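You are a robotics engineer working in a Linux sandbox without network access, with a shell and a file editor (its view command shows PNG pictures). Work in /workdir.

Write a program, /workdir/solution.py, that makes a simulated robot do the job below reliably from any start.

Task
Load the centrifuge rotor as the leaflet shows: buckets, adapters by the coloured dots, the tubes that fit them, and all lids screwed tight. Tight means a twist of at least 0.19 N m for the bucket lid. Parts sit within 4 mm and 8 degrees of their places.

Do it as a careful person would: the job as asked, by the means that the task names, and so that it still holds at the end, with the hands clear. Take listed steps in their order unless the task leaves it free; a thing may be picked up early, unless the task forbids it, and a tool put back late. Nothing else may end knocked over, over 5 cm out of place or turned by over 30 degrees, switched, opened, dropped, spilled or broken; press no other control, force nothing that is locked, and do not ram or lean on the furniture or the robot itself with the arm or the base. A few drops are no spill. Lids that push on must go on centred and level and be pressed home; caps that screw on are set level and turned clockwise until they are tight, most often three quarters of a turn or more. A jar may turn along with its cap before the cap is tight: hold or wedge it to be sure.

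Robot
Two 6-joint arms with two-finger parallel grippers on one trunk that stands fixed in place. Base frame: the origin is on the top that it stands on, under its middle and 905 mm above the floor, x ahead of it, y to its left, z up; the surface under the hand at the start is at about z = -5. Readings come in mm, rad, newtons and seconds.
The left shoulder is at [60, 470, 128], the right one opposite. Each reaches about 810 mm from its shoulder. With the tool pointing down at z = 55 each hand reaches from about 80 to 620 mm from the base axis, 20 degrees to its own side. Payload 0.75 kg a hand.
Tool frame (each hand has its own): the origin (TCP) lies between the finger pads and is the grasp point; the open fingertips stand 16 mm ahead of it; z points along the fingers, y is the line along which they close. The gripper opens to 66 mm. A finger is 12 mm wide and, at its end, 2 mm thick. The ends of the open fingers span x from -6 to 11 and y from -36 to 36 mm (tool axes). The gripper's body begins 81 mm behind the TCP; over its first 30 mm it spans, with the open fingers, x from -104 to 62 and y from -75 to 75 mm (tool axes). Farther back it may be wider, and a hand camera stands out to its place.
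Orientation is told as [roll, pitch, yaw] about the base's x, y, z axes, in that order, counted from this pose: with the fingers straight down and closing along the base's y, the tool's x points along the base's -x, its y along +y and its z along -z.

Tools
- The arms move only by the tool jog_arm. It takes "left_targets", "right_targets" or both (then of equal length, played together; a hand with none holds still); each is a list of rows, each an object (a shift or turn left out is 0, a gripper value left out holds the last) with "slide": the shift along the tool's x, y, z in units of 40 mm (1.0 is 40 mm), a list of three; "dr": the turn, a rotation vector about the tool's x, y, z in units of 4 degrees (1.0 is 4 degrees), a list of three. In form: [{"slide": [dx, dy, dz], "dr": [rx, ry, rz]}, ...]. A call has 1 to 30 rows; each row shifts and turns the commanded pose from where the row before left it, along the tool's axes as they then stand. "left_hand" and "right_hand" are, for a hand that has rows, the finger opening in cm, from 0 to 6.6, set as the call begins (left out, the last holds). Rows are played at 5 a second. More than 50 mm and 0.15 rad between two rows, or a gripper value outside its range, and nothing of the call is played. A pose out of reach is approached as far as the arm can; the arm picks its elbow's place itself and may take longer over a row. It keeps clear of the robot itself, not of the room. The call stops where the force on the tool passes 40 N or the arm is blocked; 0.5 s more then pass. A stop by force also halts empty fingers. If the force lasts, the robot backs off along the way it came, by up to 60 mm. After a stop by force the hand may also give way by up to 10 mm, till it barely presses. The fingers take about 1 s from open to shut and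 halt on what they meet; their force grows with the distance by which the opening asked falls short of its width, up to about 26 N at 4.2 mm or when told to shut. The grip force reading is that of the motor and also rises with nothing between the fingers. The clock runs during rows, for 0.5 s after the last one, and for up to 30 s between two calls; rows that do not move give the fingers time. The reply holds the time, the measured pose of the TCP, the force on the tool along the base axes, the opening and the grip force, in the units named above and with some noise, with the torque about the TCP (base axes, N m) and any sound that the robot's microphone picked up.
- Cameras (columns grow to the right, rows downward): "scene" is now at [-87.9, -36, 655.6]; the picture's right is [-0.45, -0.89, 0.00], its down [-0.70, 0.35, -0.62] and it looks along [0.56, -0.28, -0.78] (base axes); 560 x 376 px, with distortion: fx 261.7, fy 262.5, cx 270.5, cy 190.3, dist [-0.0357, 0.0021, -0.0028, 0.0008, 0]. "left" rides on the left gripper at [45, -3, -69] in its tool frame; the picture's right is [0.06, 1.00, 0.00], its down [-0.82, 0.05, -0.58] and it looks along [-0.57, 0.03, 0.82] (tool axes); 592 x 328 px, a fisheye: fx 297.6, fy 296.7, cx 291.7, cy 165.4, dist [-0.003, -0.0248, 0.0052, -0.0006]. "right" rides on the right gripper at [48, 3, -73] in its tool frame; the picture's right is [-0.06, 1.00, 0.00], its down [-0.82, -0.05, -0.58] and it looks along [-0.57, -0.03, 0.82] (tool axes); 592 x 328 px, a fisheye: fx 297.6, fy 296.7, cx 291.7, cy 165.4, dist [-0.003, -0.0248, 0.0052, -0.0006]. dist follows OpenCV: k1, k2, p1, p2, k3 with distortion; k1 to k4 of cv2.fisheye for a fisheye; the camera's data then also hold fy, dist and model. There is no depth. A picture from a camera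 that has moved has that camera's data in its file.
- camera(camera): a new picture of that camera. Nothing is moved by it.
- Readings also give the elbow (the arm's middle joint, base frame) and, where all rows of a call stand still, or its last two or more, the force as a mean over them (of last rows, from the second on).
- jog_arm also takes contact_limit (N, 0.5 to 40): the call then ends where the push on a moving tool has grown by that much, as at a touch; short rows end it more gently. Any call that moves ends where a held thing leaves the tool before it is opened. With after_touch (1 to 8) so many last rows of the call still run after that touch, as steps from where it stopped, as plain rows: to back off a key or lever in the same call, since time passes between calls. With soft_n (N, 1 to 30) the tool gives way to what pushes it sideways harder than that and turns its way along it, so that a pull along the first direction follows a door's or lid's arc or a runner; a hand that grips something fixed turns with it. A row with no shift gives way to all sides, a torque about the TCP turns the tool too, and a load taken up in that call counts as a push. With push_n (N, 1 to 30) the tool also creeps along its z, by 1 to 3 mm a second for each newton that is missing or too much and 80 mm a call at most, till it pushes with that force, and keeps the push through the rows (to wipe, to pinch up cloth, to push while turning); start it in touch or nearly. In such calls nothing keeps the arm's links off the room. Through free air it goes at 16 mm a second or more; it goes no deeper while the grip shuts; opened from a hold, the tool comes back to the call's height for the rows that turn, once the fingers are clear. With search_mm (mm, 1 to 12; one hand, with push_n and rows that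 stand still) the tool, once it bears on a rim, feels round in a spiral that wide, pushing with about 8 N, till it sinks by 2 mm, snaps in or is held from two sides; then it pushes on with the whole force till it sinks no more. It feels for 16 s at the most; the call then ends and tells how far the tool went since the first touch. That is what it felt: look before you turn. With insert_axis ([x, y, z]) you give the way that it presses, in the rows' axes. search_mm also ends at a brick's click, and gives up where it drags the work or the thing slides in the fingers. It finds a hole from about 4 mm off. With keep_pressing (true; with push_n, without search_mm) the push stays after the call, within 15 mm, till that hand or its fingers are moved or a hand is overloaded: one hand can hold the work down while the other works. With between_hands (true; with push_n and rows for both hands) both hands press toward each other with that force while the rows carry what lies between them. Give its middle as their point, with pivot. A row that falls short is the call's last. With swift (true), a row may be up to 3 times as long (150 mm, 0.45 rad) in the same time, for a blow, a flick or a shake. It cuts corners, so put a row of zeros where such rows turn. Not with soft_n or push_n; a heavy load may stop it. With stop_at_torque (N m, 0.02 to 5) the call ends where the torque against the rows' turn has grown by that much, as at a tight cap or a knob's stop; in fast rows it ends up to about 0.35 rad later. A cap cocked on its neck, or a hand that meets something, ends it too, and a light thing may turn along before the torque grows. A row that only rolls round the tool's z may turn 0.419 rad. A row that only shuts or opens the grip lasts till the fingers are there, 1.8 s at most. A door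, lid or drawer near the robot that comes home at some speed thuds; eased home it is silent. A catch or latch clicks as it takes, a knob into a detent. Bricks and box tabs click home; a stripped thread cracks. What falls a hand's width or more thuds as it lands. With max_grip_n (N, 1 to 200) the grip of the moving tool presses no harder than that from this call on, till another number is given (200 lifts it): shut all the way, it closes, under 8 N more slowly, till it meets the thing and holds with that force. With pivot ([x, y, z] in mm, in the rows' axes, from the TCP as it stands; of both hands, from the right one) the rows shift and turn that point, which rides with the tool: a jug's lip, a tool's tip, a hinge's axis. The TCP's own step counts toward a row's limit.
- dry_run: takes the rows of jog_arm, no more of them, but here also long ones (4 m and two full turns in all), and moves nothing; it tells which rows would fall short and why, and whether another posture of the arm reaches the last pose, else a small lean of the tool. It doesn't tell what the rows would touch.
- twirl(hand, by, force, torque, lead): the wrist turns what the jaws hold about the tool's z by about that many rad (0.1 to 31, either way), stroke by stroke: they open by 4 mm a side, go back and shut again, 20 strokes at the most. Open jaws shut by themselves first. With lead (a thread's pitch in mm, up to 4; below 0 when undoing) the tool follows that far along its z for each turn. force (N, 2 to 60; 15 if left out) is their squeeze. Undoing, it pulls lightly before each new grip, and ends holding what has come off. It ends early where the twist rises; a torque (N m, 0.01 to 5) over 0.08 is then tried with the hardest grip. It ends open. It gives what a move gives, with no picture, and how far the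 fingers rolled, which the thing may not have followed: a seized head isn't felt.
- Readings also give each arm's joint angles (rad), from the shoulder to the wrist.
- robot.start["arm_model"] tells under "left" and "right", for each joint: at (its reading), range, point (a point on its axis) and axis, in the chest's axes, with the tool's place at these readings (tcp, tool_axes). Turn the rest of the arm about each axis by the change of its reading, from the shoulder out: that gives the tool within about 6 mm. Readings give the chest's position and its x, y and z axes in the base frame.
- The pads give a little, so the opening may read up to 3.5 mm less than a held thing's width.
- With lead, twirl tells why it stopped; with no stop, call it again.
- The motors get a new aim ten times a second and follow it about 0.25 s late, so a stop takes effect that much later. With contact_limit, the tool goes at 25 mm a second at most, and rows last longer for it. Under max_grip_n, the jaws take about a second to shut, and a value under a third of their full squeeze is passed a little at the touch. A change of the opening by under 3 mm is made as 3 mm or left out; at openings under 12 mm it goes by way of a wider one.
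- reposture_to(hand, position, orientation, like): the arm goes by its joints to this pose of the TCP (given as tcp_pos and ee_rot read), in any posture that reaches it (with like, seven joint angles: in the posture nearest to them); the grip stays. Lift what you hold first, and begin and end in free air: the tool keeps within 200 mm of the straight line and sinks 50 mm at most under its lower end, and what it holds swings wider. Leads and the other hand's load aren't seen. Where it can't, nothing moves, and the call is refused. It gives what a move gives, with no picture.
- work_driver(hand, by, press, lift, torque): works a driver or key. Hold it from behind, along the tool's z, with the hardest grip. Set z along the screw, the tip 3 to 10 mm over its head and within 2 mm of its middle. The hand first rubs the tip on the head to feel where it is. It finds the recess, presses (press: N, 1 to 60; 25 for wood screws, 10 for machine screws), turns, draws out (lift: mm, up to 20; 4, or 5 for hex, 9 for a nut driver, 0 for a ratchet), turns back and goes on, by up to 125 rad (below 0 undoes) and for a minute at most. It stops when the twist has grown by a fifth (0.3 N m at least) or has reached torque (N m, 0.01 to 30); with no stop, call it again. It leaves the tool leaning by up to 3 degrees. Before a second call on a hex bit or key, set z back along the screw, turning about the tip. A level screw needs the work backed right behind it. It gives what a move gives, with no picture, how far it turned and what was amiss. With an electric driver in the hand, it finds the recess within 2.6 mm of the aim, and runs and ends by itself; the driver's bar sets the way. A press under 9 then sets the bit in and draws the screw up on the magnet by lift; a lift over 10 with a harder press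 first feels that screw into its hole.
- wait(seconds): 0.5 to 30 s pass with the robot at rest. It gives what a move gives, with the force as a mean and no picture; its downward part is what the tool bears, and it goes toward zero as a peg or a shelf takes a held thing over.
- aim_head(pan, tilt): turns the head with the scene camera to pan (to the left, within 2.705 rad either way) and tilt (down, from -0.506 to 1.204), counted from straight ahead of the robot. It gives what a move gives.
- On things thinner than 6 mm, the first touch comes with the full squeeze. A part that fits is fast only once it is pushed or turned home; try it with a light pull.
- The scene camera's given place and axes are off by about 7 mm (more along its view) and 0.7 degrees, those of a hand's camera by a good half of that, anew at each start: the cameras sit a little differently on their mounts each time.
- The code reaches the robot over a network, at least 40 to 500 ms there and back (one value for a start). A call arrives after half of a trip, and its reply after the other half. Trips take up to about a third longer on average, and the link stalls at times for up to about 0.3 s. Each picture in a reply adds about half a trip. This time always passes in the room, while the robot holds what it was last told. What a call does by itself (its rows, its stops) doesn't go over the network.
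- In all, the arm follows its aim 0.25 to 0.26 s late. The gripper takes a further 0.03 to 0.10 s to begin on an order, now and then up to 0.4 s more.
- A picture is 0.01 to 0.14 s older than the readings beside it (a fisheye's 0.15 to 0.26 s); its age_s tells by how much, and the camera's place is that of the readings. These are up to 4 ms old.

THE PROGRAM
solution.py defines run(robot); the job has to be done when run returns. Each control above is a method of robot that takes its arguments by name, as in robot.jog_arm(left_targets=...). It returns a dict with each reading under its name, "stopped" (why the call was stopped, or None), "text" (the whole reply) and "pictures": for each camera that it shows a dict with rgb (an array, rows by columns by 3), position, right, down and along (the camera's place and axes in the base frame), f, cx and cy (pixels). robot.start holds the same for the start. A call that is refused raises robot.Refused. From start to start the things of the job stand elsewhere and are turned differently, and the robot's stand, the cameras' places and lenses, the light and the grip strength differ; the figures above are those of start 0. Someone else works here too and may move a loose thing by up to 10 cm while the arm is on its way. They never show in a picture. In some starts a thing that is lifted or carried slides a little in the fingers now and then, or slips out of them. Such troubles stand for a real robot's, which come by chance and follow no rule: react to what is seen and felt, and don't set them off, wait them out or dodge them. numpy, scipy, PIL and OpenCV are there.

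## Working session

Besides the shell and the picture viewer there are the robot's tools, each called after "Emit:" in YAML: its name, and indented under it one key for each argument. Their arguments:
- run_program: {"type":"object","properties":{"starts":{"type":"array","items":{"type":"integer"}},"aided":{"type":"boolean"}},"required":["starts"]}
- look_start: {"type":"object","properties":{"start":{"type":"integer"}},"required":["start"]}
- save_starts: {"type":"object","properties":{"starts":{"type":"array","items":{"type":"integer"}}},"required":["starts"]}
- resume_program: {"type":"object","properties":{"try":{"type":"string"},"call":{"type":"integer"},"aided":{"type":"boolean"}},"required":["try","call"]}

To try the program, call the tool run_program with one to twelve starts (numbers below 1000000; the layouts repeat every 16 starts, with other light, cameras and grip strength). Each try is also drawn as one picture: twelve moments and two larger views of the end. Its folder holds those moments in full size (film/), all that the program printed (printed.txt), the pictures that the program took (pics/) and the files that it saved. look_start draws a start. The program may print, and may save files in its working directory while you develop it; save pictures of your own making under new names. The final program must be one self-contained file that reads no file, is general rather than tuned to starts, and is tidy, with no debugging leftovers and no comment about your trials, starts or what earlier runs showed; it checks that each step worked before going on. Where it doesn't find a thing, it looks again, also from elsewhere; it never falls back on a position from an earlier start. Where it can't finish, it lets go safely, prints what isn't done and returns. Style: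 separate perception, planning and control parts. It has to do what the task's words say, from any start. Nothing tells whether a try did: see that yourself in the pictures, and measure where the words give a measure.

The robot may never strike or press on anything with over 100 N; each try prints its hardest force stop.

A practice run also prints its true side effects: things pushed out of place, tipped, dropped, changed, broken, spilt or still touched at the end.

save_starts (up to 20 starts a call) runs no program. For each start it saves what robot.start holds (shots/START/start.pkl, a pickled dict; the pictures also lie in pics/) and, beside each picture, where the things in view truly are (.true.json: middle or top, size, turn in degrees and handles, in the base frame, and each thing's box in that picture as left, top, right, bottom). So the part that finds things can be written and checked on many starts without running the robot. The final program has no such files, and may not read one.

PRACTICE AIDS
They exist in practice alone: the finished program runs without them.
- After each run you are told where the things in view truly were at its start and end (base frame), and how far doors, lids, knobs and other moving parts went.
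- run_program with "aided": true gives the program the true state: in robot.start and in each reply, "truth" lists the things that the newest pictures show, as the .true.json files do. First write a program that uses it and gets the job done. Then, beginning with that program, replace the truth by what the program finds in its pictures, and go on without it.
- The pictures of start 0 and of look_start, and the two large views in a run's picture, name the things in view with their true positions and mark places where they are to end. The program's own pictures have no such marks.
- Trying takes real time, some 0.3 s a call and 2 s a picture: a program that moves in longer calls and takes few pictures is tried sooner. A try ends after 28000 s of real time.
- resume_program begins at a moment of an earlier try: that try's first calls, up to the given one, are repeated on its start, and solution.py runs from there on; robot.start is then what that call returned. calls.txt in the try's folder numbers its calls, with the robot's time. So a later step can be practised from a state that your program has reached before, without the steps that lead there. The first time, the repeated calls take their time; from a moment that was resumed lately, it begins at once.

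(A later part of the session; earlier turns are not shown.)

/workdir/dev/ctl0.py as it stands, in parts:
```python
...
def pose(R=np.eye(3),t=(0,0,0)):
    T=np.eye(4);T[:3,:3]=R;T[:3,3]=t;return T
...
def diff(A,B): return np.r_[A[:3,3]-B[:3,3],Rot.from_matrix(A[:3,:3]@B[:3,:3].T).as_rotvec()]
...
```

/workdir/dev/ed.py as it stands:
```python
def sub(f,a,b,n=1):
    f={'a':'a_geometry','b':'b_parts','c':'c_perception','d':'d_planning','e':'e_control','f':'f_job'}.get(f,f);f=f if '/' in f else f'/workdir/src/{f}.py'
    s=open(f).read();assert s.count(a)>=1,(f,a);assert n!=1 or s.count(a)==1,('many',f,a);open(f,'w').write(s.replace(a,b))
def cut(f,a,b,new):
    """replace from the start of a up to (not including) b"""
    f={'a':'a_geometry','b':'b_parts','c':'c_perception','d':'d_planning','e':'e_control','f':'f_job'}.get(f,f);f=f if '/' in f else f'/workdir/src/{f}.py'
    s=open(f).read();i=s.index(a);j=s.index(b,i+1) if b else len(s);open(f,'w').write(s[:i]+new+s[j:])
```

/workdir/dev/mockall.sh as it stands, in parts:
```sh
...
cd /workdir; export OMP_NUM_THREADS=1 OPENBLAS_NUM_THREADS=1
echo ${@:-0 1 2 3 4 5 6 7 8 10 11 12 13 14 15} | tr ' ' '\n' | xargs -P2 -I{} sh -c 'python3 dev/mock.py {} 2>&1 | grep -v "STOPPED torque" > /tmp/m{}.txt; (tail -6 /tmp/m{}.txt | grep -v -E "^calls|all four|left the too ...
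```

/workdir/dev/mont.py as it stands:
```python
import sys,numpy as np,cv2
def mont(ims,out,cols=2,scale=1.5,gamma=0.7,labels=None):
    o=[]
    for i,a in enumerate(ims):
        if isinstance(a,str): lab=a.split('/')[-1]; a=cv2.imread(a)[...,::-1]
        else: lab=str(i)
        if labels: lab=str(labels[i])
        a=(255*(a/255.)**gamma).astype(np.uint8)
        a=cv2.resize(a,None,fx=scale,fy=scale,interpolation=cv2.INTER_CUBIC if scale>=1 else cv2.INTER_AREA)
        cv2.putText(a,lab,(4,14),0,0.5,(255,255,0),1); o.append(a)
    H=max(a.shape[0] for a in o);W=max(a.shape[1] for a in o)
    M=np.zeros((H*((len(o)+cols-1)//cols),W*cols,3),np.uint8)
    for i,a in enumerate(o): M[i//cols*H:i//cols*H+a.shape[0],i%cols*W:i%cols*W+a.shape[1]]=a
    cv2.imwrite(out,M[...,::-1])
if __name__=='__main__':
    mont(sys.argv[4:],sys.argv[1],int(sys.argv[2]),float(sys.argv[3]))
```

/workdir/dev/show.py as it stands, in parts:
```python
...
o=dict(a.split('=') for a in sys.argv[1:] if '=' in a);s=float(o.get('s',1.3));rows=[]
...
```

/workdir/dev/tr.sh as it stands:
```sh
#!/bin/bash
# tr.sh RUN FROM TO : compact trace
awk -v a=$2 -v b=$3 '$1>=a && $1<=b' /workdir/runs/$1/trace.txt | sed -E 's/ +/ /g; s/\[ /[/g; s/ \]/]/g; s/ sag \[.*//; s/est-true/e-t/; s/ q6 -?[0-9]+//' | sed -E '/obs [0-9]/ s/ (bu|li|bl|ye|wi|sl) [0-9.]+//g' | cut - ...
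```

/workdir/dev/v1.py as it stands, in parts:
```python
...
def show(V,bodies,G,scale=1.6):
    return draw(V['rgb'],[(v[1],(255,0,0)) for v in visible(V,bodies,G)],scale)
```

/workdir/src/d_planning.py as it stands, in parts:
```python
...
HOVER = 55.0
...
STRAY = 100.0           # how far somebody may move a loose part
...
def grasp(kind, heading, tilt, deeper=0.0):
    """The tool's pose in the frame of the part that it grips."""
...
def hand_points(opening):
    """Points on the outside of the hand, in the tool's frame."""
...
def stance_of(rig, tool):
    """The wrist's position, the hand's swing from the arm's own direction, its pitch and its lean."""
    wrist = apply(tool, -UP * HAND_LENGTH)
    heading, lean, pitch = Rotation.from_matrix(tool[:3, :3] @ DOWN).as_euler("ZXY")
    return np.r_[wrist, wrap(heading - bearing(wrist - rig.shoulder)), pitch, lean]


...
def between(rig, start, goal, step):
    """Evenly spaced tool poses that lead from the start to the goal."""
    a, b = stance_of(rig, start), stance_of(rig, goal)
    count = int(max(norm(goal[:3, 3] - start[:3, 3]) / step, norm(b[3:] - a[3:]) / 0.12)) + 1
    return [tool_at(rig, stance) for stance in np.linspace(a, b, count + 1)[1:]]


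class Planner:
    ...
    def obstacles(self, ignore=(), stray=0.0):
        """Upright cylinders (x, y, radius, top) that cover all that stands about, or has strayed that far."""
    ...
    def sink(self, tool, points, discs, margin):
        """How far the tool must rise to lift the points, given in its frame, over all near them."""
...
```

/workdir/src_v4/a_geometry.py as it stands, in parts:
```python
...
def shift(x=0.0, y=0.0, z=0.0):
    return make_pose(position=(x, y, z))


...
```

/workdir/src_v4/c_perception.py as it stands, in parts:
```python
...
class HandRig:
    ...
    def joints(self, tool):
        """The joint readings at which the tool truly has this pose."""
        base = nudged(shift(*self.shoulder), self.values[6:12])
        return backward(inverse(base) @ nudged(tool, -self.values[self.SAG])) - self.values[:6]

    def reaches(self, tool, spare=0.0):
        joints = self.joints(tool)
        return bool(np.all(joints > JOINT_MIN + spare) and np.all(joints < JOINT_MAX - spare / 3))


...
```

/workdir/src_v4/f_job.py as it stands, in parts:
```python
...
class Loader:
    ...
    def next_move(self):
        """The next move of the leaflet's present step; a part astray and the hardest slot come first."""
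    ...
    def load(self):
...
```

```bash
cd /workdir && python3 - <<'E'
import pickle
L=pickle.load(open('/workdir/runs/018_start11/log.pkl','rb'))
for i,e in enumerate(L):
    if e[1]=='jog_arm' and e[2].get('right_hand')==0 and e[0]>290: print(e[0],e[3]['right_grip_width'],e[3]['right_grasp_force'],[ (x['centre'],x['tilt']) for x in e[3].get('truth',[]) if 'tube' in x['name'] and x['tilt']>30])
E
cat dev/show.py; python3 dev/show.py 018_start11:113 018_start11:116 018_start11:106 018_start11:107 s=1.3 cols=2
```

```text
296 0.0 22.4 [([323.0, -452.0, 4.0], 88)]
297 0.0 23.3 [([323.0, -452.0, 4.0], 88)]
323 14.8 28.7 [([321.0, -452.0, 4.0], 88)]
342 14.6 28.9 [([321.0, -452.0, 4.0], 88)]
359 14.6 29.1 [([319.0, -451.0, 4.0], 88)]
380 14.6 29.0 [([318.0, -451.0, 4.0], 88)]
401 14.8 28.6 [([318.0, -451.0, 4.0], 88)]
434 14.6 29.2 [([318.0, -451.0, 4.0], 88)]
455 14.8 29.5 [([317.0, -451.0, 4.0], 88)]
474 14.8 29.1 [([316.0, -450.0, 4.0], 88)]
497 14.6 29.1 [([316.0, -450.0, 4.0], 88)]
516 14.6 28.7 [([316.0, -450.0, 4.0], 88)]
535 14.6 29.4 [([315.0, -450.0, 4.0], 88)]
554 14.6 28.9 [([313.0, -450.0, 4.0], 88)]
571 14.6 28.7 [([313.0, -450.0, 4.0], 88)]
593 14.6 28.4 [([313.0, -450.0, 4.0], 88)]
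620 14.6 28.8 [([310.0, -449.0, 4.0], 88)]
639 14.6 29.2 [([309.0, -448.0, 4.0], 88)]
658 20.4 28.8 [([309.0, -448.0, 4.0], 88)]
683 32.5 28.6 [([309.0, -448.0, 4.0], 88)]
689 0.0 22.4 [([309.0, -448.0, 4.0], 88), ([420.0, -415.0, 10.0], 88)]
690 0.0 22.5 [([309.0, -448.0, 4.0], 88), ([420.0, -415.0, 10.0], 88)]
707 26.6 29.2 [([309.0, -448.0, 4.0], 88), ([419.0, -415.0, 10.0], 88)]
724 26.9 29.4 [([309.0, -448.0, 4.0], 88), ([416.0, -412.0, 10.0], 88)]
741 26.6 29.2 [([309.0, -448.0, 4.0], 88), ([418.0, -414.0, 10.0], 88)]
758 26.3 29.3 [([309.0, -448.0, 4.0], 88), ([418.0, -414.0, 10.0], 88)]
777 26.3 29.1 [([309.0, -448.0, 4.0], 88), ([418.0, -414.0, 9.0], 88)]
"""show.py RUN:N ... [crop=x0,y0,x1,y1] [s=scale] : picture and fitted overlay"""
exec(open('/workdir/dev/lib.py').read())
o=dict(a.split('=') for a in sys.argv[1:] if '=' in a);s=float(o.get('s',1.3));rows=[]
for a in sys.argv[1:]:
    if '=' in a: continue
    r,n=a.split(':');w,v,sought,T=load_obs(r,int(n))
    if 'pre' not in o: m=w.observe(v,sought);print(a,{t.kind:round(float(x),2) for t,x in m.items() if t in sought})
    A,B=plain(v,s),overlay(v,w,s)
    if 'crop' in o: x0,y0,x1,y1=[int(int(x)*s) for x in o['crop'].split(',')];A,B=A[y0:y1,x0:x1],B[y0:y1,x0:x1]
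    rows.append(B if 'one' in o else np.hstack([A,B]))
k=int(o.get('cols',1));rows+=[0*rows[0]]*(-len(rows)%k)
save(np.vstack([np.hstack(rows[i:i+k]) for i in range(0,len(rows),k)]))
018_start11:113 {'slim tube': 0.55}
018_start11:116 {'slim tube': 0.62}
018_start11:106 {}
018_start11:107 {}Traceback (most recent call last):
  File "/workdir/dev/show.py", line 12, in <module>
    save(np.vstack([np.hstack(rows[i:i+k]) for i in range(0,len(rows),k)]))
                    ~~~~~~~~~^^^^^^^^^^^^^
    return _nx.concatenate(arrs, 1, dtype=dtype, casting=casting)
           ~~~~~~~~~~~~~~~^^^^^^^^^^^^^^^^^^^^^^^^^^^^^^^^^^^^^^^
ValueError: all the input array dimensions except for the concatenation axis must match exactly, but along dimension 0, the array at index 0 has size 489 and the array at index 1 has size 426
```

View /tmp/o.png

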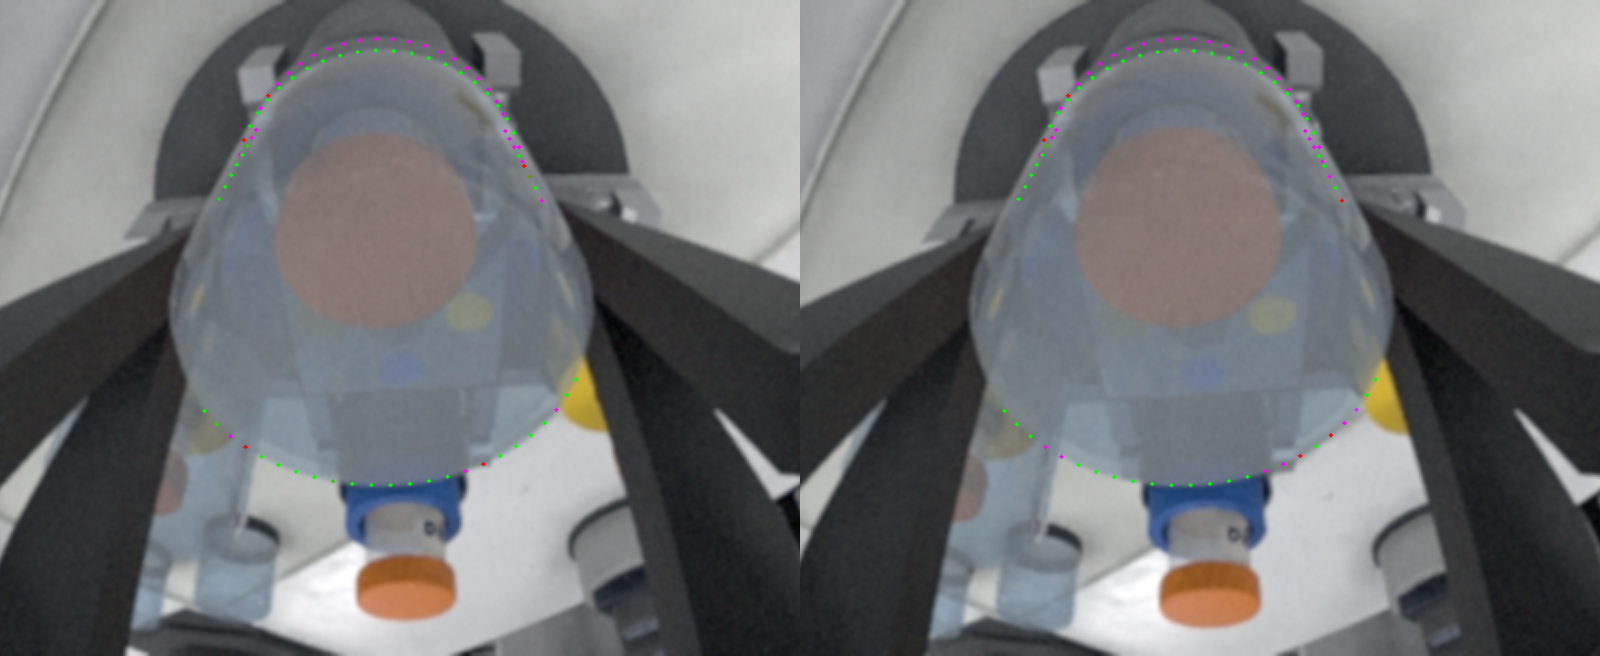

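```bash
cd /workdir && python3 - <<'E'
exec(open('dev/ed.py').read())
sub('/workdir/dev/show.py',"k=int(o.get('cols',1));","H,W=max(r.shape[0] for r in rows),max(r.shape[1] for r in rows);rows=[np.pad(r,((0,H-r.shape[0]),(0,W-r.shape[1]),(0,0))) for r in rows]\nk=int(o.get('cols',1));")
E
python3 dev/show.py 018_start11:109 018_start11:116 018_start11:106 018_start11:107 s=1.3 cols=2 one=1
for s in 0 2 3 6 7 8 10 12 13 14 15; do echo "== $s"; grep -E "DROP|SETBACK|> take|> find_|> straigh" runs/018_start$s/trace.txt | awk '/DROP/{f=1} f' | sed -E 's/ +/ /g; s/SETBACK the (right|left) arm stopped: stopped in row [0-9]+//; s/ cost [0-9.]+//; s/> take/T/; s/ adapter//; s/ tube//; s/> find_on_bench.*/FB/; s/> find_in_slot.*/FS/; s/right/r/; s/left/l/; s/SOUND//' | grep -v -E "find_again|held thing" | cut -c1-50 | tr '\n' ';' | cut -c1-1100; echo; done
```

```text
018_start11:109 {'slim tube': 0.46}
018_start11:116 {'slim tube': 0.62}
018_start11:106 {}
018_start11:107 {}
== 0
 65  DEVDROP bucket [ 293.5 -154.3 89.3] 0.0; 68 FB; 91 FB; 99 T r bucket tilt 0 slot [439.0, -365.0, 1]; 115 T r bucket tilt 0 slot [449.0, -500.0, 1]; 132 T r lid tilt 0 slot [228.0, -367.0, 1]; 148 FB; 158 T r bucket tilt 0 slot 3; 179 T r bucket tilt 0 slot 1; 205 T r bucket tilt 15 slot 2; 208 FB; 217 T r bucket tilt 0 slot 2; 238 SETBACK no part for the next step can be brou;

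== 2
 66  DEVDROP bucket [408.2 -95.8 91. ] 0.0; 69 FB; 77 T r bucket tilt 0 slot 0; 80 FB; 88 T r bucket tilt 0 slot 3; 110 T r bucket tilt 0 slot 1; 131 T r bucket tilt 0 slot 0; 156 T l bucket tilt 0 slot [311.0, -17.0, 1]; 176 T r bucket tilt 0 slot 2; 202 T r blue tilt 0 slot 0; 214  DEVDROP blue [ 413.5 -459.2 99.7] 0.0; 217 FB; 225 T r blue tilt 0 slot 0; 254 T r yellow tilt 0 slot 1; 276 T r yellow tilt 0 slot 3; 301 T r blue tilt 0 slot 2; 326 T r wide tilt 0 slot 0; 347 T r wide tilt 0 slot 2; 376 T r slim tilt 0 slot 1; 388  DEVDROP slim [ 406. -312.6 149.8] 0.0; 391 FB; 399 T r slim tilt 0 slot 1; 424 SETBACK no part for the next step can be brou;

== 3
 65  DEVDROP bucket [380.8 -71.4 86.6] 0.0; 68 FB; 76 T r bucket tilt 0 slot 3; 103 T r bucket tilt 0 slot 1; 115  DEVDROP bucket [ 314.7 -175.4 89.8] 0.0; 118 FB; 126 T r bucket tilt 0 slot 1; 147 T r bucket tilt 0 slot 2; 169 T r bucket tilt 0 slot 0; 190 T r yellow tilt 0 slot 1; 211 T r blue tilt 0 slot 0; 223  DEVDROP blue [ 387.3 -454.6 100.2] 0.0; 226 FB; 234 T r blue tilt 0 slot 0; 255 T r blue tilt 0 slot 2; 276 T r yellow tilt 0 slot 3; 297 T r wide tilt 0 slot 0; 318 T r wide tilt 0 slot 2; 343 T r slim tilt 0 slot 1; 364 T r slim tilt 0 slot 3; 389 T r lid tilt 0 slot 3; 401  DEVDROP lid [ 248.8 -268.3 150.3] 0.0; 404 FB; 416 T r lid tilt 0 slot 3; 440 FB; 463 T r lid tilt 0 slot 1; 504 T r lid tilt 0 slot 0; 545 T r lid tilt 5 slot 2;

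== 6
 197  DEVDROP blue [237.7 -38.2 100.2] 0.0; 200 FB; 208 T r blue tilt -90 slot [120.0, -149.0, 0]; 224 FB; 233 T r blue tilt 75 slot [120.0, -149.0, 0]; 250 T r blue tilt 60 slot [162.0, -163.0, 1]; 253 FB; 308 SETBACK a blue is not found;

== 7
 160  DEVDROP yellow [ 350.6 -313. 102. ] 41.1; 168 T r yellow tilt 0 slot 1; 193 T r yellow tilt 0 slot 3; 214 T r blue tilt 0 slot 0; 235 T r blue tilt 0 slot 2; 260 T r slim tilt 0 slot 1; 285 T r slim tilt 0 slot 3; 310 T r wide tilt 0 slot 0; 322  DEVDROP wide [ 374.6 -353.5 122. ] 0.0; 325 FB; 333 T r wide tilt 0 slot 0; 354 T r wide tilt 0 slot 2; 375 T r lid tilt 0 slot 0; 387  DEVDROP lid [ 302.8 -189.3 152.3] 0.0; 390 FB; 399 T r lid tilt -60 slot [415.0, -66.0, 0]; 417 T l lid tilt 45 slot [357.0, 11.0, 1]; 423 SETBACK the fingers do not get round the lid; 425 T l lid tilt 45 slot [357.0, 11.0, 1]; 430  (l hand): the force on the tool passed its l; 435 T r lid tilt 45 slot [391.0, -47.0, 1]; 441  (r hand): the force on the tool passed its l; 443 T r lid tilt 45 slot [391.0, -47.0, 1]; 461 T r lid tilt 0 slot 0; 493 FB; 521 T r lid tilt 0 slot 1; 563 T l lid tilt 0 slot [178.0, -18.0, 1]; 582 T r lid tilt 0 slot 3; 625 T l lid tilt -75 slot [273.0, 106.0, 0]; 642 T l lid tilt 60 slot [245.0, 93.0, 1]; 642 SETBACK there is no free way for the l arm; 646 T r lid tilt 60 slot 

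== 8
 161  DROP bucket from [314.1 99.8 65.5] hand x [-; 164 FB; 174 T r bucket tilt 15 slot 0; 212 T l bucket tilt 0 slot 2; 246 T r yellow tilt 10 slot 1; 271 T r yellow tilt 0 slot 3; 296 T r blue tilt 0 slot 2; 308  DEVDROP blue [ 343.8 -256. 99.1] 0.0; 311 FB; 319 T r blue tilt 0 slot [431.0, -303.0, 1]; 335 T r blue tilt 105 slot [341.0, -195.0, 0]; 352 T r blue tilt 75 slot [368.0, -230.0, 1]; 369 T r blue tilt 0 slot 2; 394 T r blue tilt 0 slot 0; 419 T r slim tilt 15 slot 1; 440 T r wide tilt 5 slot 2; 469 T r slim tilt 0 slot 3; 490 T r wide tilt 0 slot 0; 498  DROP wide from [ 243.4 -407. 61.2] hand x [-; 501 FB; 509 T r wide tilt 0 slot 0; 530 T r lid tilt 10 slot 1; 594 T l lid tilt 0 slot [208.0, 34.0, 1]; 611 T l lid tilt 5 slot 2; 662 T r lid tilt 0 slot 3; 715 T l lid tilt 0 slot [208.0, 34.0, 1]; 736 T r lid tilt 0 slot 0;

== 10
 342  DEVDROP wide [241.3 9.2 118.3] 0.0; 345 FB; 409 SETBACK a wide is not found;

== 12
 87  DROP bucket from [393. -57.4 63.9] hand x [-0; 90 FB; 98 T r bucket tilt 0 slot 1; 123 T r bucket tilt 0 slot 2; 150 T r bucket tilt 15 slot 0; 172 T r yellow tilt 0 slot 3; 199 T r yellow tilt 0 slot 1; 224 T r blue tilt 0 slot 2; 249 T r blue tilt 0 slot 0; 270 T r wide tilt 0 slot 0; 282  DEVDROP wide [ 328.9 -484.3 89.9] 0.0; 285 FB; 293 T r wide tilt -45 slot 0; 296 FB; 304 T r wide tilt -45 slot 0; 307 FB; 315 T r wide tilt -45 slot 0; 318 FB; 326 T r wide tilt -45 slot 0; 329 FB; 337 T r wide tilt -45 slot 0; 340 FB; 348 T r wide tilt -45 slot 0; 351 FB; 359 T r wide tilt -45 slot 0; 362 FB; 370 T r wide tilt -45 slot 0; 373 FB; 381 T r wide tilt -45 slot 0; 384 FB; 392 T r wide tilt -45 slot 0; 395 FB; 403 T r wide tilt -45 slot 0; 406 FB; 414 T r wide tilt -45 slot 0; 417 FB; 425 T r wide tilt -45 slot 0; 428 FB; 436 T r wide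 tilt -45 slot 0; 439 FB; 447 T r wide tilt -45 slot 0; 450 FB; 458 T r wide tilt -45 slot 0; 461 FB; 469 T r wide tilt -45 slot 0; 472 FB; 480 T r wide tilt -45 slot 0; 483 FB; 491 T r wide tilt -45 slot 0; 494 FB; 502 T r wide tilt -45 slot 0; 505

== 13
 81  DROP bucket from [ 273.9 -156.6 39.2] hand x ; 84 FB; 92 T r bucket tilt 0 slot 1; 113 T r bucket tilt 0 slot 2; 134 T r bucket tilt 0 slot 0; 159 T r blue tilt 0 slot 2; 180 T r blue tilt 0 slot 0; 201 T r yellow tilt 0 slot 1; 222 T r yellow tilt 0 slot 3; 243 T r wide tilt 0 slot 2; 268 T r wide tilt 0 slot 0; 293 T r slim tilt 0 slot 1; 314 T r slim tilt 0 slot 3; 339 T r lid tilt 0 slot 0; 351  DEVDROP lid [ 298.9 -279.6 151.3] 0.0; 354 FB; 371 T r lid tilt 45 slot [254.0, -558.0, 1]; 374 FB; 385 T r lid tilt 45 slot [254.0, -558.0, 1]; 388 FB; 399 T r lid tilt 45 slot [254.0, -558.0, 1]; 402 FB; 413 T r lid tilt 0 slot 0; 426  DEVDROP lid [ 306.8 -246.5 150.4] 0.0; 429 FB; 444 T r lid tilt 45 slot [254.0, -558.0, 1]; 447 FB; 458 T r lid tilt 45 slot [254.0, -558.0, 1]; 461 FB; 472 T r lid tilt 45 slot [254.0, -558.0, 1]; 475 FB; 486 T r lid tilt 45 slot [254.0, -558.0, 1]; 489 FB; 500 T r lid tilt 75 slot [368.0, -156.0, 0]; 505  (r hand): the force on the tool passed its l; 507 T r lid tilt 75 slot [368.0, -156.0, 0]; 512  (r hand): the force on the tool passed its l; 514

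== 14
 351  DEVDROP lid [ 313.4 -177.3 154.2] 0.0; 354 FB; 368 T l lid tilt -45 slot [304.0, -15.0, 1]; 386 FB; 396 T l lid tilt -120 slot [331.0, -1.0, 0]; 401 SETBACK the lid is not where it was; 403 FB; 411 T r lid tilt -120 slot [271.0, 17.0, 0]; 414 FB; 422 T r lid tilt -120 slot [271.0, 17.0, 0]; 425 FB; 433 T r lid tilt -120 slot [271.0, 17.0, 0]; 436 FB; 444 T r lid tilt -120 slot [271.0, 17.0, 0]; 447 FB; 457 T l lid tilt -120 slot [331.0, -1.0, 0]; 461 FB; 469 T r lid tilt -120 slot [271.0, 17.0, 0]; 472 FB; 482 T l lid tilt -120 slot [331.0, -1.0, 0]; 486 FB; 496 T l lid tilt -120 slot [331.0, -1.0, 0]; 500 FB; 510 T l lid tilt -120 slot [331.0, -1.0, 0]; 514 FB; 524 T l lid tilt -120 slot [331.0, -1.0, 0]; 529 SETBACK the lid is not where it was; 531 FB; 543 T l lid tilt -120 slot [331.0, -1.0, 0]; 560 FB; 568 T r lid tilt 60 slot [379.0, -26.0, 1]; 585 T r lid tilt 0 slot 0; 597  DEVDROP lid [ 264.8 -145.7 152.5] 0.0; 600 FB; 612 T r lid tilt 0 slot 0; 623 SETBACK the lid does not pass over the; 631 FB; 639 T r lid tilt 0 slot 0; 651 SETBACK the lid does not pass over the; 660

== 15
 316  DEVDROP slim [ 348.7 -379. 113.7] 0.0; 319 FB; 327 T r slim tilt 105 slot [334.0, -385.0, 0]; 334 SETBACK the fingers missed the slim; 336 FB; 344 T r slim tilt 90 slot [430.0, -554.0, 1]; 364 T r slim tilt 0 slot 3; 393 T r slim tilt 0 slot 1; 414 T r lid tilt 0 slot 3; 426  DEVDROP lid [ 266.8 -171.9 152.4] 0.0; 429 FB; 501 SETBACK a lid is not found;
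```

View /tmp/o.png

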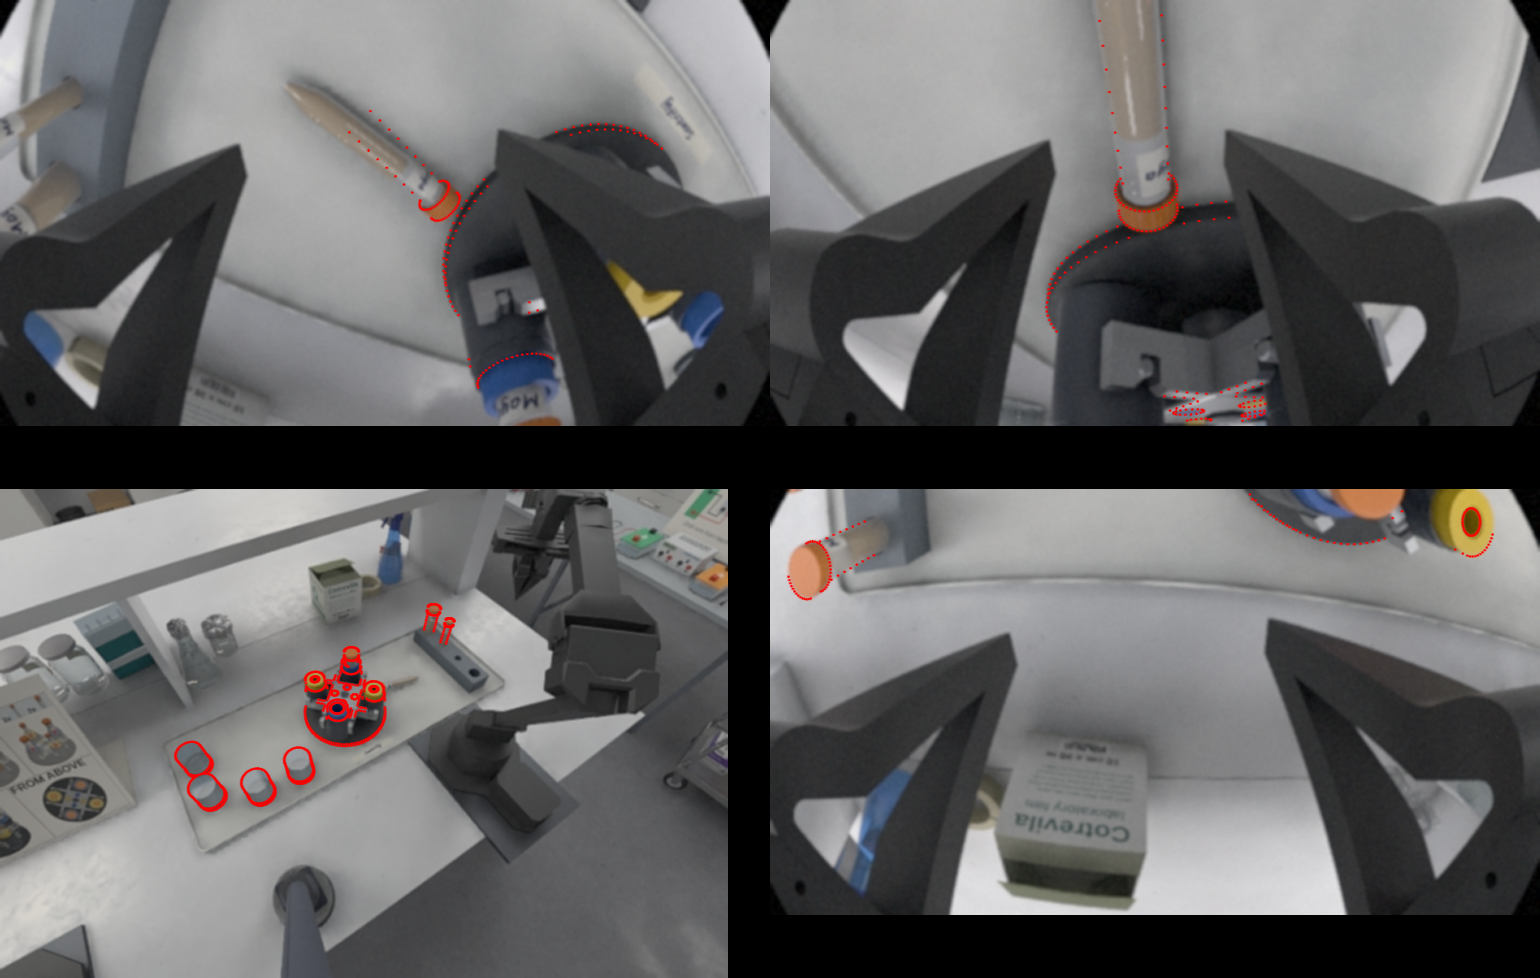

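```bash
cd /workdir && cat > dev/t_route.py <<'E'
exec(open('/workdir/dev/lib.py').read())
def state(run,call):
    F=[f for f in sorted(glob.glob(f'/workdir/runs/{run}/state/*')) if int(f[-8:-4])<=call];return pickle.load(open(F[-1],'rb'))[0]
if __name__=='__main__':
  for a in sys.argv[1:]:
    r,c=a.split(':');L=state(r,int(c));P=L.planner;m=L.next_move();arm=L.arms[m.side];rig=arm.rig
    goal=m.part.pose@grasp(m.part.kind,m.take,m.tilt)@shift(z=-HOVER);pts=hand_points(66)
    print(a,m.side,m.part.kind,np.degrees(m.tilt),'start',stance_of(rig,arm.tool),'goal',stance_of(rig,goal))
    discs=P.obstacles([],STRAY);raised=[arm.tool]+between(rig,arm.tool,goal,22)
    print(np.array([P.sink(t,pts,discs,12) for t in raised]).round())
    print(np.array([rig.reaches(t,-.03) for t in raised])*1, np.abs(np.diff([rig.joints(t) for t in raised],axis=0)).max(0))
E
python3 dev/t_route.py 018_start10:270 018_start7:642 018_start7:647 018_start12:585; dev/tr.sh 018_start12 282 305; dev/tr.sh 018_start12 575 586
```

```text
018_start10:270 left yellow adapter 0.0 start [206.9  593.7  525.11   0.     0.01   0.  ] goal [146.82 -56.63 347.69   0.11  -0.     0.  ]
[ -72.  -67.  -61.  -55.  -50.  -59.  -86. -174. -168. -162. -156. -188. -183. -177. -171. -166. -160. -154. -148. -143. -137. -131. -126. -107.  -84.  -78.  -74.  -68.  700.  706.  671.  -45.]
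[1 1 1 1 1 1 1 1 1 1 1 1 1 1 1 1 1 1 1 1 1 1 1 1 1 1 1 1 1 1 1 1] [0.16 0.1  0.16 0.   0.06 0.  ]
018_start7:642 left lid 59.99999999999999 start [183.85  63.12 274.57   1.74  -0.25   0.  ] goal [119.61  33.19 255.27  -1.26   0.52  -0.  ]
[-11.  -9.  -7.  -6.  -4.  -3.  -2.  -1.  -1.   0.   1.   1.   1.   1.   1.   1. 713. 714.  -1.  -2.  -3. 736. 739. 742. 745. 747. 750.]
[1 1 1 1 1 1 1 1 1 1 1 1 1 1 1 1 1 1 1 1 1 1 1 1 1 1 1] [0.01 0.   0.   0.06 0.03 0.13]
018_start7:647 right lid 59.99999999999999 start [ 206.35 -595.9   521.55    0.01    0.01    0.01] goal [119.63  33.2  255.27   2.14   0.52  -0.  ]
[-269. -261. -197. -189. -183. -134.  -93.  -84.  -76.  -68.  -61.  -53.  -48.  -75.  -84.  -76.  -72.  -39.  -32.  -81.  -40.  -17.  -41.  -73.  -72.  -80.  -86.  -54.  705.  714.  723.  732.  741.  750.]
[1 1 1 1 1 1 1 1 1 1 1 1 1 1 1 1 1 1 1 1 1 1 1 1 1 1 1 1 1 1 1 1 1 1] [0.14 0.07 0.1  0.02 0.05 0.07]
018_start12:585 right wide tube 0.0 start [ 14.04 -99.15 129.73   1.09   1.58  -0.  ] goal [ 489.83 -555.35  371.27   -0.04   -0.      0.  ]
[ 811.  797.   32.   28.   23.    0.   -1.   20.   61.   59.   49.   49.  -39.  -50. -103. -106. -100. -102.  -79.  -54.  -20.  -30. -111.]
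[1 1 1 1 1 1 1 1 1 1 1 1 1 1 1 1 1 1 1 1 1 1 1] [0.13 0.08 0.15 0.09 0.04 0.05]
 282 SOUND DEVDROP wide tube [328.9 -484.3 89.9] 0.0
 282 go r 17 [329.3 -483.4 199.9] err [-63.2 -204.8 -39.] [0. -0.2 -32.2] F [-3.5 1.7 -2.7] Tz -0.01 w 0.0 foot 89.9 e-t [-0.4 -31.4 131.1] tilt 0.4/88 yaw -8
 282 SETBACK the right arm stopped: stopped in row 1: the held thing left the tool
 282 > recover
 284 go r 6 [334.4 -483.4 252.6] err [4.9 -0.2 7.8] [-0. -1.1 0.] F [-3.7 -1. -9.4] Tz -0.02 w 0.0
 284 > advance t=632 wall 710
 285 obs 108 ro 0.80
 285 > find_again wide tube
 285 > find_on_bench wide tube
 286 go r 8 [243.6 -414.2 297.] err [2.1 -0.4 2.] [0.3 -0.1 0.6] F [9.5 1.3 7.9] Tz -0.01 w 0.0
 287 go r 11 [205.9 -592.1 291.1] err [0.6 0.3 -3.9] [0.1 0.5 0.1] F [-2.9 2.9 -1.6] Tz 0.03 w 0.0
 288 obs 109 search wide tube [328.6 -484.4] [332.5 -455.8 16.8] ax [0.1 1. 0.]
 289 go r 11 [278.9 -418.8 244.9] err [-0.3 -0.9 4.9] [0.1 -0.8 -0.5] F [6.8 0.4 6.8] Tz -0.02 w 65.5
 290 obs 110 search wide tube [337.6 -404.1] [346.8 -350.8 16.8] ax [-0.1 -1. -0.]
 291 go r 9 [317.6 -388.5 174.9] err [0.8 -0.3 -1.9] [-0.4 0.2 0.2] F [2.1 0. 6.4] Tz -0.06 w 65.5
 292 obs 111 ro 0.91 wi* 0.56
 292 wide tube moved [-4.7 0.3 1.5] [2.3 -0.2 1.9] at [350.2 -293.9 18.3] e-t [15. 102.3 -0.] tilt 92.3/88 yaw -8
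 292 > advance t=654 wall 732
 293 obs 112 ro 0.80
 293 > take right wide tube tilt -45 cost 5.29 slot 0
 294 go r 15 [331.9 -445. 58.5] err [-1.6 -1.3 -2.1] [-0.4 0.1 0.1] F [2.4 -1. 7.] Tz 0.03 w 53.4
 295 obs 113 ro 0.64 wi* 0.45
 295 wide tube moved [-2. -1.6 1.3] [-0.5 0. 0.2] at [347.8 -295.9 21.4] e-t [12.8 100.2 3.5] tilt 91.9/88 yaw -8
 295 > advance t=660 wall 737
 296 obs 114 ro 0.80
 296 > find_again wide tube
 296 > find_on_bench wide tube
 297 go r 21 [241.5 -414.6 292.2] err [0. -0.8 -2.8] [-0.2 0.7 -0.2] F [3.4 -0.3 -5.7] Tz 0.06 w 53.4
 298 go r 11 [204.7 -592.3 295.3] err [-0.7 0.1 0.3] [0.4 0. -0.1] F [-5.8 5.4 -8.] Tz -0.02 w 53.4
 299 obs 115 search wide tube [343.6 -351.2] [336.3 -456.6 16.8] ax [0. 1. 0.]
 300 go r 15 [303. -413.9 159.5] err [0.6 -1. -0.5] [-0.1 -0.7 -0.] F [1.8 -0.3 5.8] Tz 0.01 w 65.5
 301 obs 116 search wide tube [337.5 -404.6] [346.9 -350.8 16.8] ax [-0.1 -1. -0.]
 302 go r 7 [317.1 -387.7 177.] err [0.3 0.5 0.2] [-0.1 0.4 0.2] F [-9.6 -4.4 -5.8] Tz -0.02 w 65.5
 303 obs 117 ro 0.91 wi* 0.59
 303 wide tube moved [-4.6 0.1 1.3] [2.1 -0.2 1.3] at [349.5 -293.9 18.1] e-t [14.5 102.2 -0.] tilt 92.1/88 yaw -8
 303 > advance t=686 wall 760
 304 obs 118 ro 0.80
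 304 > take right wide tube tilt -45 cost 5.29 slot 0
 305 go r 15 [336.6 -444.1 60.2] err [3. -0.4 -0.6] [-0.3 -0.6 -0.1] F [3.1 -1.2 6.3] Tz -0.01 w 53.4
 575 go r 2 [270.8 -198.2 217.7] err [0.2 -0.6 -0.2] [0.2 0.2 0.4] F [-1.3 2.4 5.3] Tz 0.02 w 32.0 foot 108.5 e-t [3.3 -2.1 -1.3] tilt 0.2/1 yaw -156
 576 go r 2 [270.7 -197. 209.5] err [0.1 0.5 -0.3] [-0.1 -0. -0.] F [0.1 -0.3 3.1] Tz 0.02 w 32.0 foot 100.4 e-t [3.4 -1.3 -1.3] tilt 0.2/0 yaw -156
 577 go r 2 [271.7 -195.7 199.4] err [1.1 1.8 -0.4] [-0.2 0.2 -0.2] F [-0.8 4.1 4.6] Tz 0.01 w 32.0 foot 90.3 e-t [4.1 -2.1 -1.5] tilt 0.3/1 yaw -156
 578 go r 7 [271.6 -195.5 163.8] err [1.1 2. -1.] [-0.2 0. -0.4] F [0.9 3.2 4.9] Tz 0.05 w 32.0 foot 54.7 e-t [3.2 -2. -1.] tilt 0.3/0 yaw -156
 579 go r 6 [271.8 -195.4 139.5] err [1.2 2.1 0.6] [-0.2 -0.1 -0.3] F [1. 3.6 3.8] Tz 0.05 w 32.0 foot 30.4 e-t [3.5 -1.9 -1.3] tilt 0.3/0 yaw -156
 580 go r 3 [270.9 -195.9 130.8] err [0.3 1.6 1.4] [-0.1 -0.2 -0.3] F [0.7 3.9 5.4] Tz 0.06 w 32.0 foot 21.7 e-t [3.7 -2.2 -1.] tilt 0.3/0 yaw -156
 582 go r 6 [229.3 -179. 132.2] err [0.9 0.8 2.4] [-0.4 -0.3 -0.6] F [2.2 -11.6 3.9] Tz -0.08 w 53.8
 582 > inspect_slot
 583 obs 262 ro 0.88 wi* 0.82
 583 wide tube moved [0.3 1. 0.1] [-0.3 -0.3 -0.] at [279.6 -199.8 21.9] e-t [3.3 -2.5 -0.9] tilt 0.4/0 yaw -156
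 583 slot bucket [0.8 -0.3 11.9] e-t [2.3 -2.6 0.1] tilt 1.0/0 yaw 1
 583 slot blue adapter [1.8 -0.1 15.6] e-t [1.7 -2.1 -0.2] tilt 1.0/0 yaw -21
 583 slot wide tube [1.6 -1.6 21.7] e-t [3.3 -2.5 -0.9] tilt 0.4/0 yaw -156
 583 > advance t=1508 wall 1546
 584 obs 263 ro 0.85
 584 > take right wide tube tilt 0 cost 0.00 slot 0
 584 SETBACK there is no free way for the right arm
 584 > recover
 585 go r 4 [201.2 -168.9 132.1] err [0.2 -0.3 0.2] [-0.1 -0.1 0.] F [2.4 -11. 3.4] Tz -0.05 w 53.8
 585 > advance t=1512 wall 1549
 586 obs 264 ro 0.85
 586 > take right wide tube tilt 0 cost 0.00 slot 0
 586 SETBACK there is no free way for the right arm
 586 > recover
```

```bash
cd /workdir && dev/tr.sh 018_start13 351 375 | grep -v " go "; dev/tr.sh 018_start15 426 470 | grep -E "search.*ax|moved|\*"; dev/tr.sh 018_start14 351 415 | grep -E "search.*ax|moved|\*|take"; python3 dev/show.py 018_start12:111 018_start12:113 s=1.35 cols=2 one=1
```

```text
 351 SOUND DEVDROP lid [298.9 -279.6 151.3] 0.0
 351 SETBACK the right arm stopped: stopped in row 1: the held thing left the tool
 351 > recover
 353 > advance t=676 wall 803
 354 obs 127 ro 0.79
 354 > find_again lid
 354 > find_on_bench lid
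 357 obs 128 search lid [298.9 -279.6]
 359 obs 129 search lid [222.3 -335.4] [117.2 -344.1 27.2] ax [1. 0.1 0.] [153.3 -198.8 27.2] ax [-1. -0.2 -0.]
 361 obs 130 ro 0.83 li* 0.12
 361 lid moved [-0. 0. -0.] [-0. 0. -0.] at [86.9 -348.5 27.2] e-t [-67.8 -173.1 1.2] tilt 90.0/0 yaw -82
 363 obs 131 search lid [360.8 -174.1]
 365 obs 132 search lid [202.4 -196.8]
 367 obs 133 search lid [400.6 -451.2]
 369 obs 134 search lid [242.2 -474.] [145.2 -538.7 27.2] ax [1. 0.1 0.] [149.4 -596. 27.2] ax [1. 0.1 0.]
 370 obs 135 ro 0.95 li* 0.89
 370 lid moved [0.3 0.5 -1.] [0.3 -1.8 -0.1] at [115.2 -542.7 26.2] e-t [-150.6 -253.3 -92.8] tilt 88.2/26 yaw -56
 370 > advance t=719 wall 850
 371 obs 136 ro 0.79
 371 > take right lid tilt 45 cost 2.76 slot [254.0, -558.0, 1]
 373 obs 137 li* 0.31
 373 lid moved [0. 0. 0.] [0. 0. 0.] at [115.2 -542.7 26.2] e-t [-150.6 -253.3 -92.8] tilt 88.1/26 yaw -56
 373 > advance t=725 wall 854
 374 obs 138 ro 0.79
 374 > find_again lid
 374 > find_on_bench lid
 432 obs 150 search lid [266.4 -171.9] [241.3 -138.2 30.6] ax [-0. -0. 1.]
 438 obs 153 search lid [259.1 -242.9] [170.3 -317.1 27.2] ax [-1. -0.2 -0.] [194.3 -119.9 27.2] ax [-1. -0.2 -0.]
 440 obs 154 ro 0.88 li* 0.05
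 440 lid moved [-0. 0. -0.] [-0. 0. 0.] at [200.5 -312.1 27.2] e-t [-68.7 -177.1 2.2] tilt 90.0/180 yaw -177
 452 obs 160 search lid [283.5 -380.8] [174.1 -341.8 27.2] ax [1. 0.2 0.]
 454 obs 161 ro 0.87 li* 0.00
 454 lid moved [-0. 0. -0.] [-0. -0. 0.] at [144. -347.5 27.2] e-t [-64.9 -201.8 2.2] tilt 90.0/180 yaw -177
 459 obs 162 search lid [210.4 32.8] [122.4 -81.8 27.2] ax [0.9 0.5 -0.]
 464 obs 163 li* 0.04
 464 lid moved [-0. 0. -0.] [-0. 0. 0.] at [95.2 -95.9 27.2] e-t [-98.6 -1.8 2.2] tilt 90.0/0 yaw -79
 466 obs 164 search lid [441. -352.9] [538.9 -493.8 27.2] ax [-0.7 -0.8 0.]
 468 obs 165 ro 0.84 li* 0.00
 468 lid moved [0. 0. -0.] [0. -0. 0.] at [558.9 -470.6 27.2] e-t [299.9 -353.8 2.2] tilt 90.0/180 yaw -177
 357 obs 122 search lid [313.1 -177.3] [310.6 -11.2 27.2] ax [0. -1. -0.]
 360 obs 123 search lid [310.6 -11.2] [310.4 -10.9 27.2] ax [-0. 1. 0.]
 365 obs 124 li* 0.61
 365 lid moved [1. -0.9 1.7] [1.7 0.1 2.6] at [311.6 -42.4 28.9] e-t [6.1 4.1 -1.2] tilt 88.3/90 yaw 2
 368 > take left lid tilt -45 cost 2.75 slot [304.0, -15.0, 1]
 371 obs 126 ro 0.65 li* 0.64
 371 lid moved [-1.3 6.1 2.] [-0.4 -0. -1.1] at [310.3 -35.9 30.2] e-t [5.3 10.7 -0.1] tilt 88.7/90 yaw 2
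 373 obs 127 ro 0.70 li* 0.64
 373 lid moved [-0.2 -0. -0.6] [0.1 0. -0.2] at [310. -35.9 29.6] e-t [5.2 10.7 -0.7] tilt 88.6/90 yaw 2
 377 obs 128 li* 0.66
 377 lid moved [-0.6 -0.4 -0.8] [0.5 -0.3 -0.7] at [310.2 -39.2 57.2] e-t [5.7 9.4 -1.2] tilt 90.8/90 yaw 0
 380 obs 129 ro 1.00 li* 0.49
 380 lid moved [-0.7 -0.2 -0.1] [-0.2 0.7 0.1] at [304.8 -9.9 16.4] e-t [7.2 4.7 1.9] tilt 1.0/179 yaw -170
 385 obs 130 ro 0.98 li* 0.49
 385 lid moved [-2.2 0.4 0.] [-0. 0. -0.] at [302.1 -13.9 0.] e-t [4.1 5.1 -3.4] tilt 0.0/180 yaw -170
 389 obs 132 search lid [304.3 -14.3] [307.7 -14.8 27.2] ax [-1. -0. 0.]
 391 obs 133 search lid [307.7 -14.8] [302.7 -16.3 30.6] ax [0. 0. -1.]
 393 obs 134 li* 0.71
 393 lid moved [0.3 -1.9 2.6] [2. -0.1 -0.] at [303. -18.2 63.8] e-t [5.1 1.9 -0.8] tilt 178.0/180 yaw -170
 396 > take left lid tilt -120 cost 37.42 slot [331.0, -1.0, 0]
 399 obs 136 ro 0.87 li* 0.54
 399 lid moved [-0.5 1.8 -1.8] [-1.4 0.7 0.4] at [302.6 -16.1 61.5] e-t [4.2 3.3 -3.1] tilt 179.0/180 yaw -170
 401 obs 137 ro 0.82 li* 0.47
 401 lid moved [-0.3 0.3 -0.5] [-0.4 -0.4 0.] at [302.2 -15.8 61.] e-t [4.1 3.3 -3.6] tilt 179.6/180 yaw -170
 406 obs 139 search lid [302.2 -15.7] [306.8 -15.1 27.2] ax [-1. -0. 0.]
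 408 obs 140 search lid [306.8 -15.1] [302.4 -16.4 30.6] ax [0. 0. -1.]
 410 obs 141 li* 0.67
 410 lid moved [0.6 -1.3 2.5] [1.6 -0.3 -0.] at [303. -17.7 63.7] e-t [5.1 2.2 -0.9] tilt 178.3/180 yaw -170
 411 > take right lid tilt -120 cost 37.45 slot [271.0, 17.0, 0]
 413 obs 143 li* 0.38
 413 lid moved [-1.1 1.1 -0.1] [-1.3 -0.1 -0.1] at [301.9 -16.2 63.1] e-t [4. 2.9 -1.5] tilt 179.7/180 yaw -170
018_start12:111 {'wide tube': 0.56}
018_start12:113 {'wide tube': 0.45}
```

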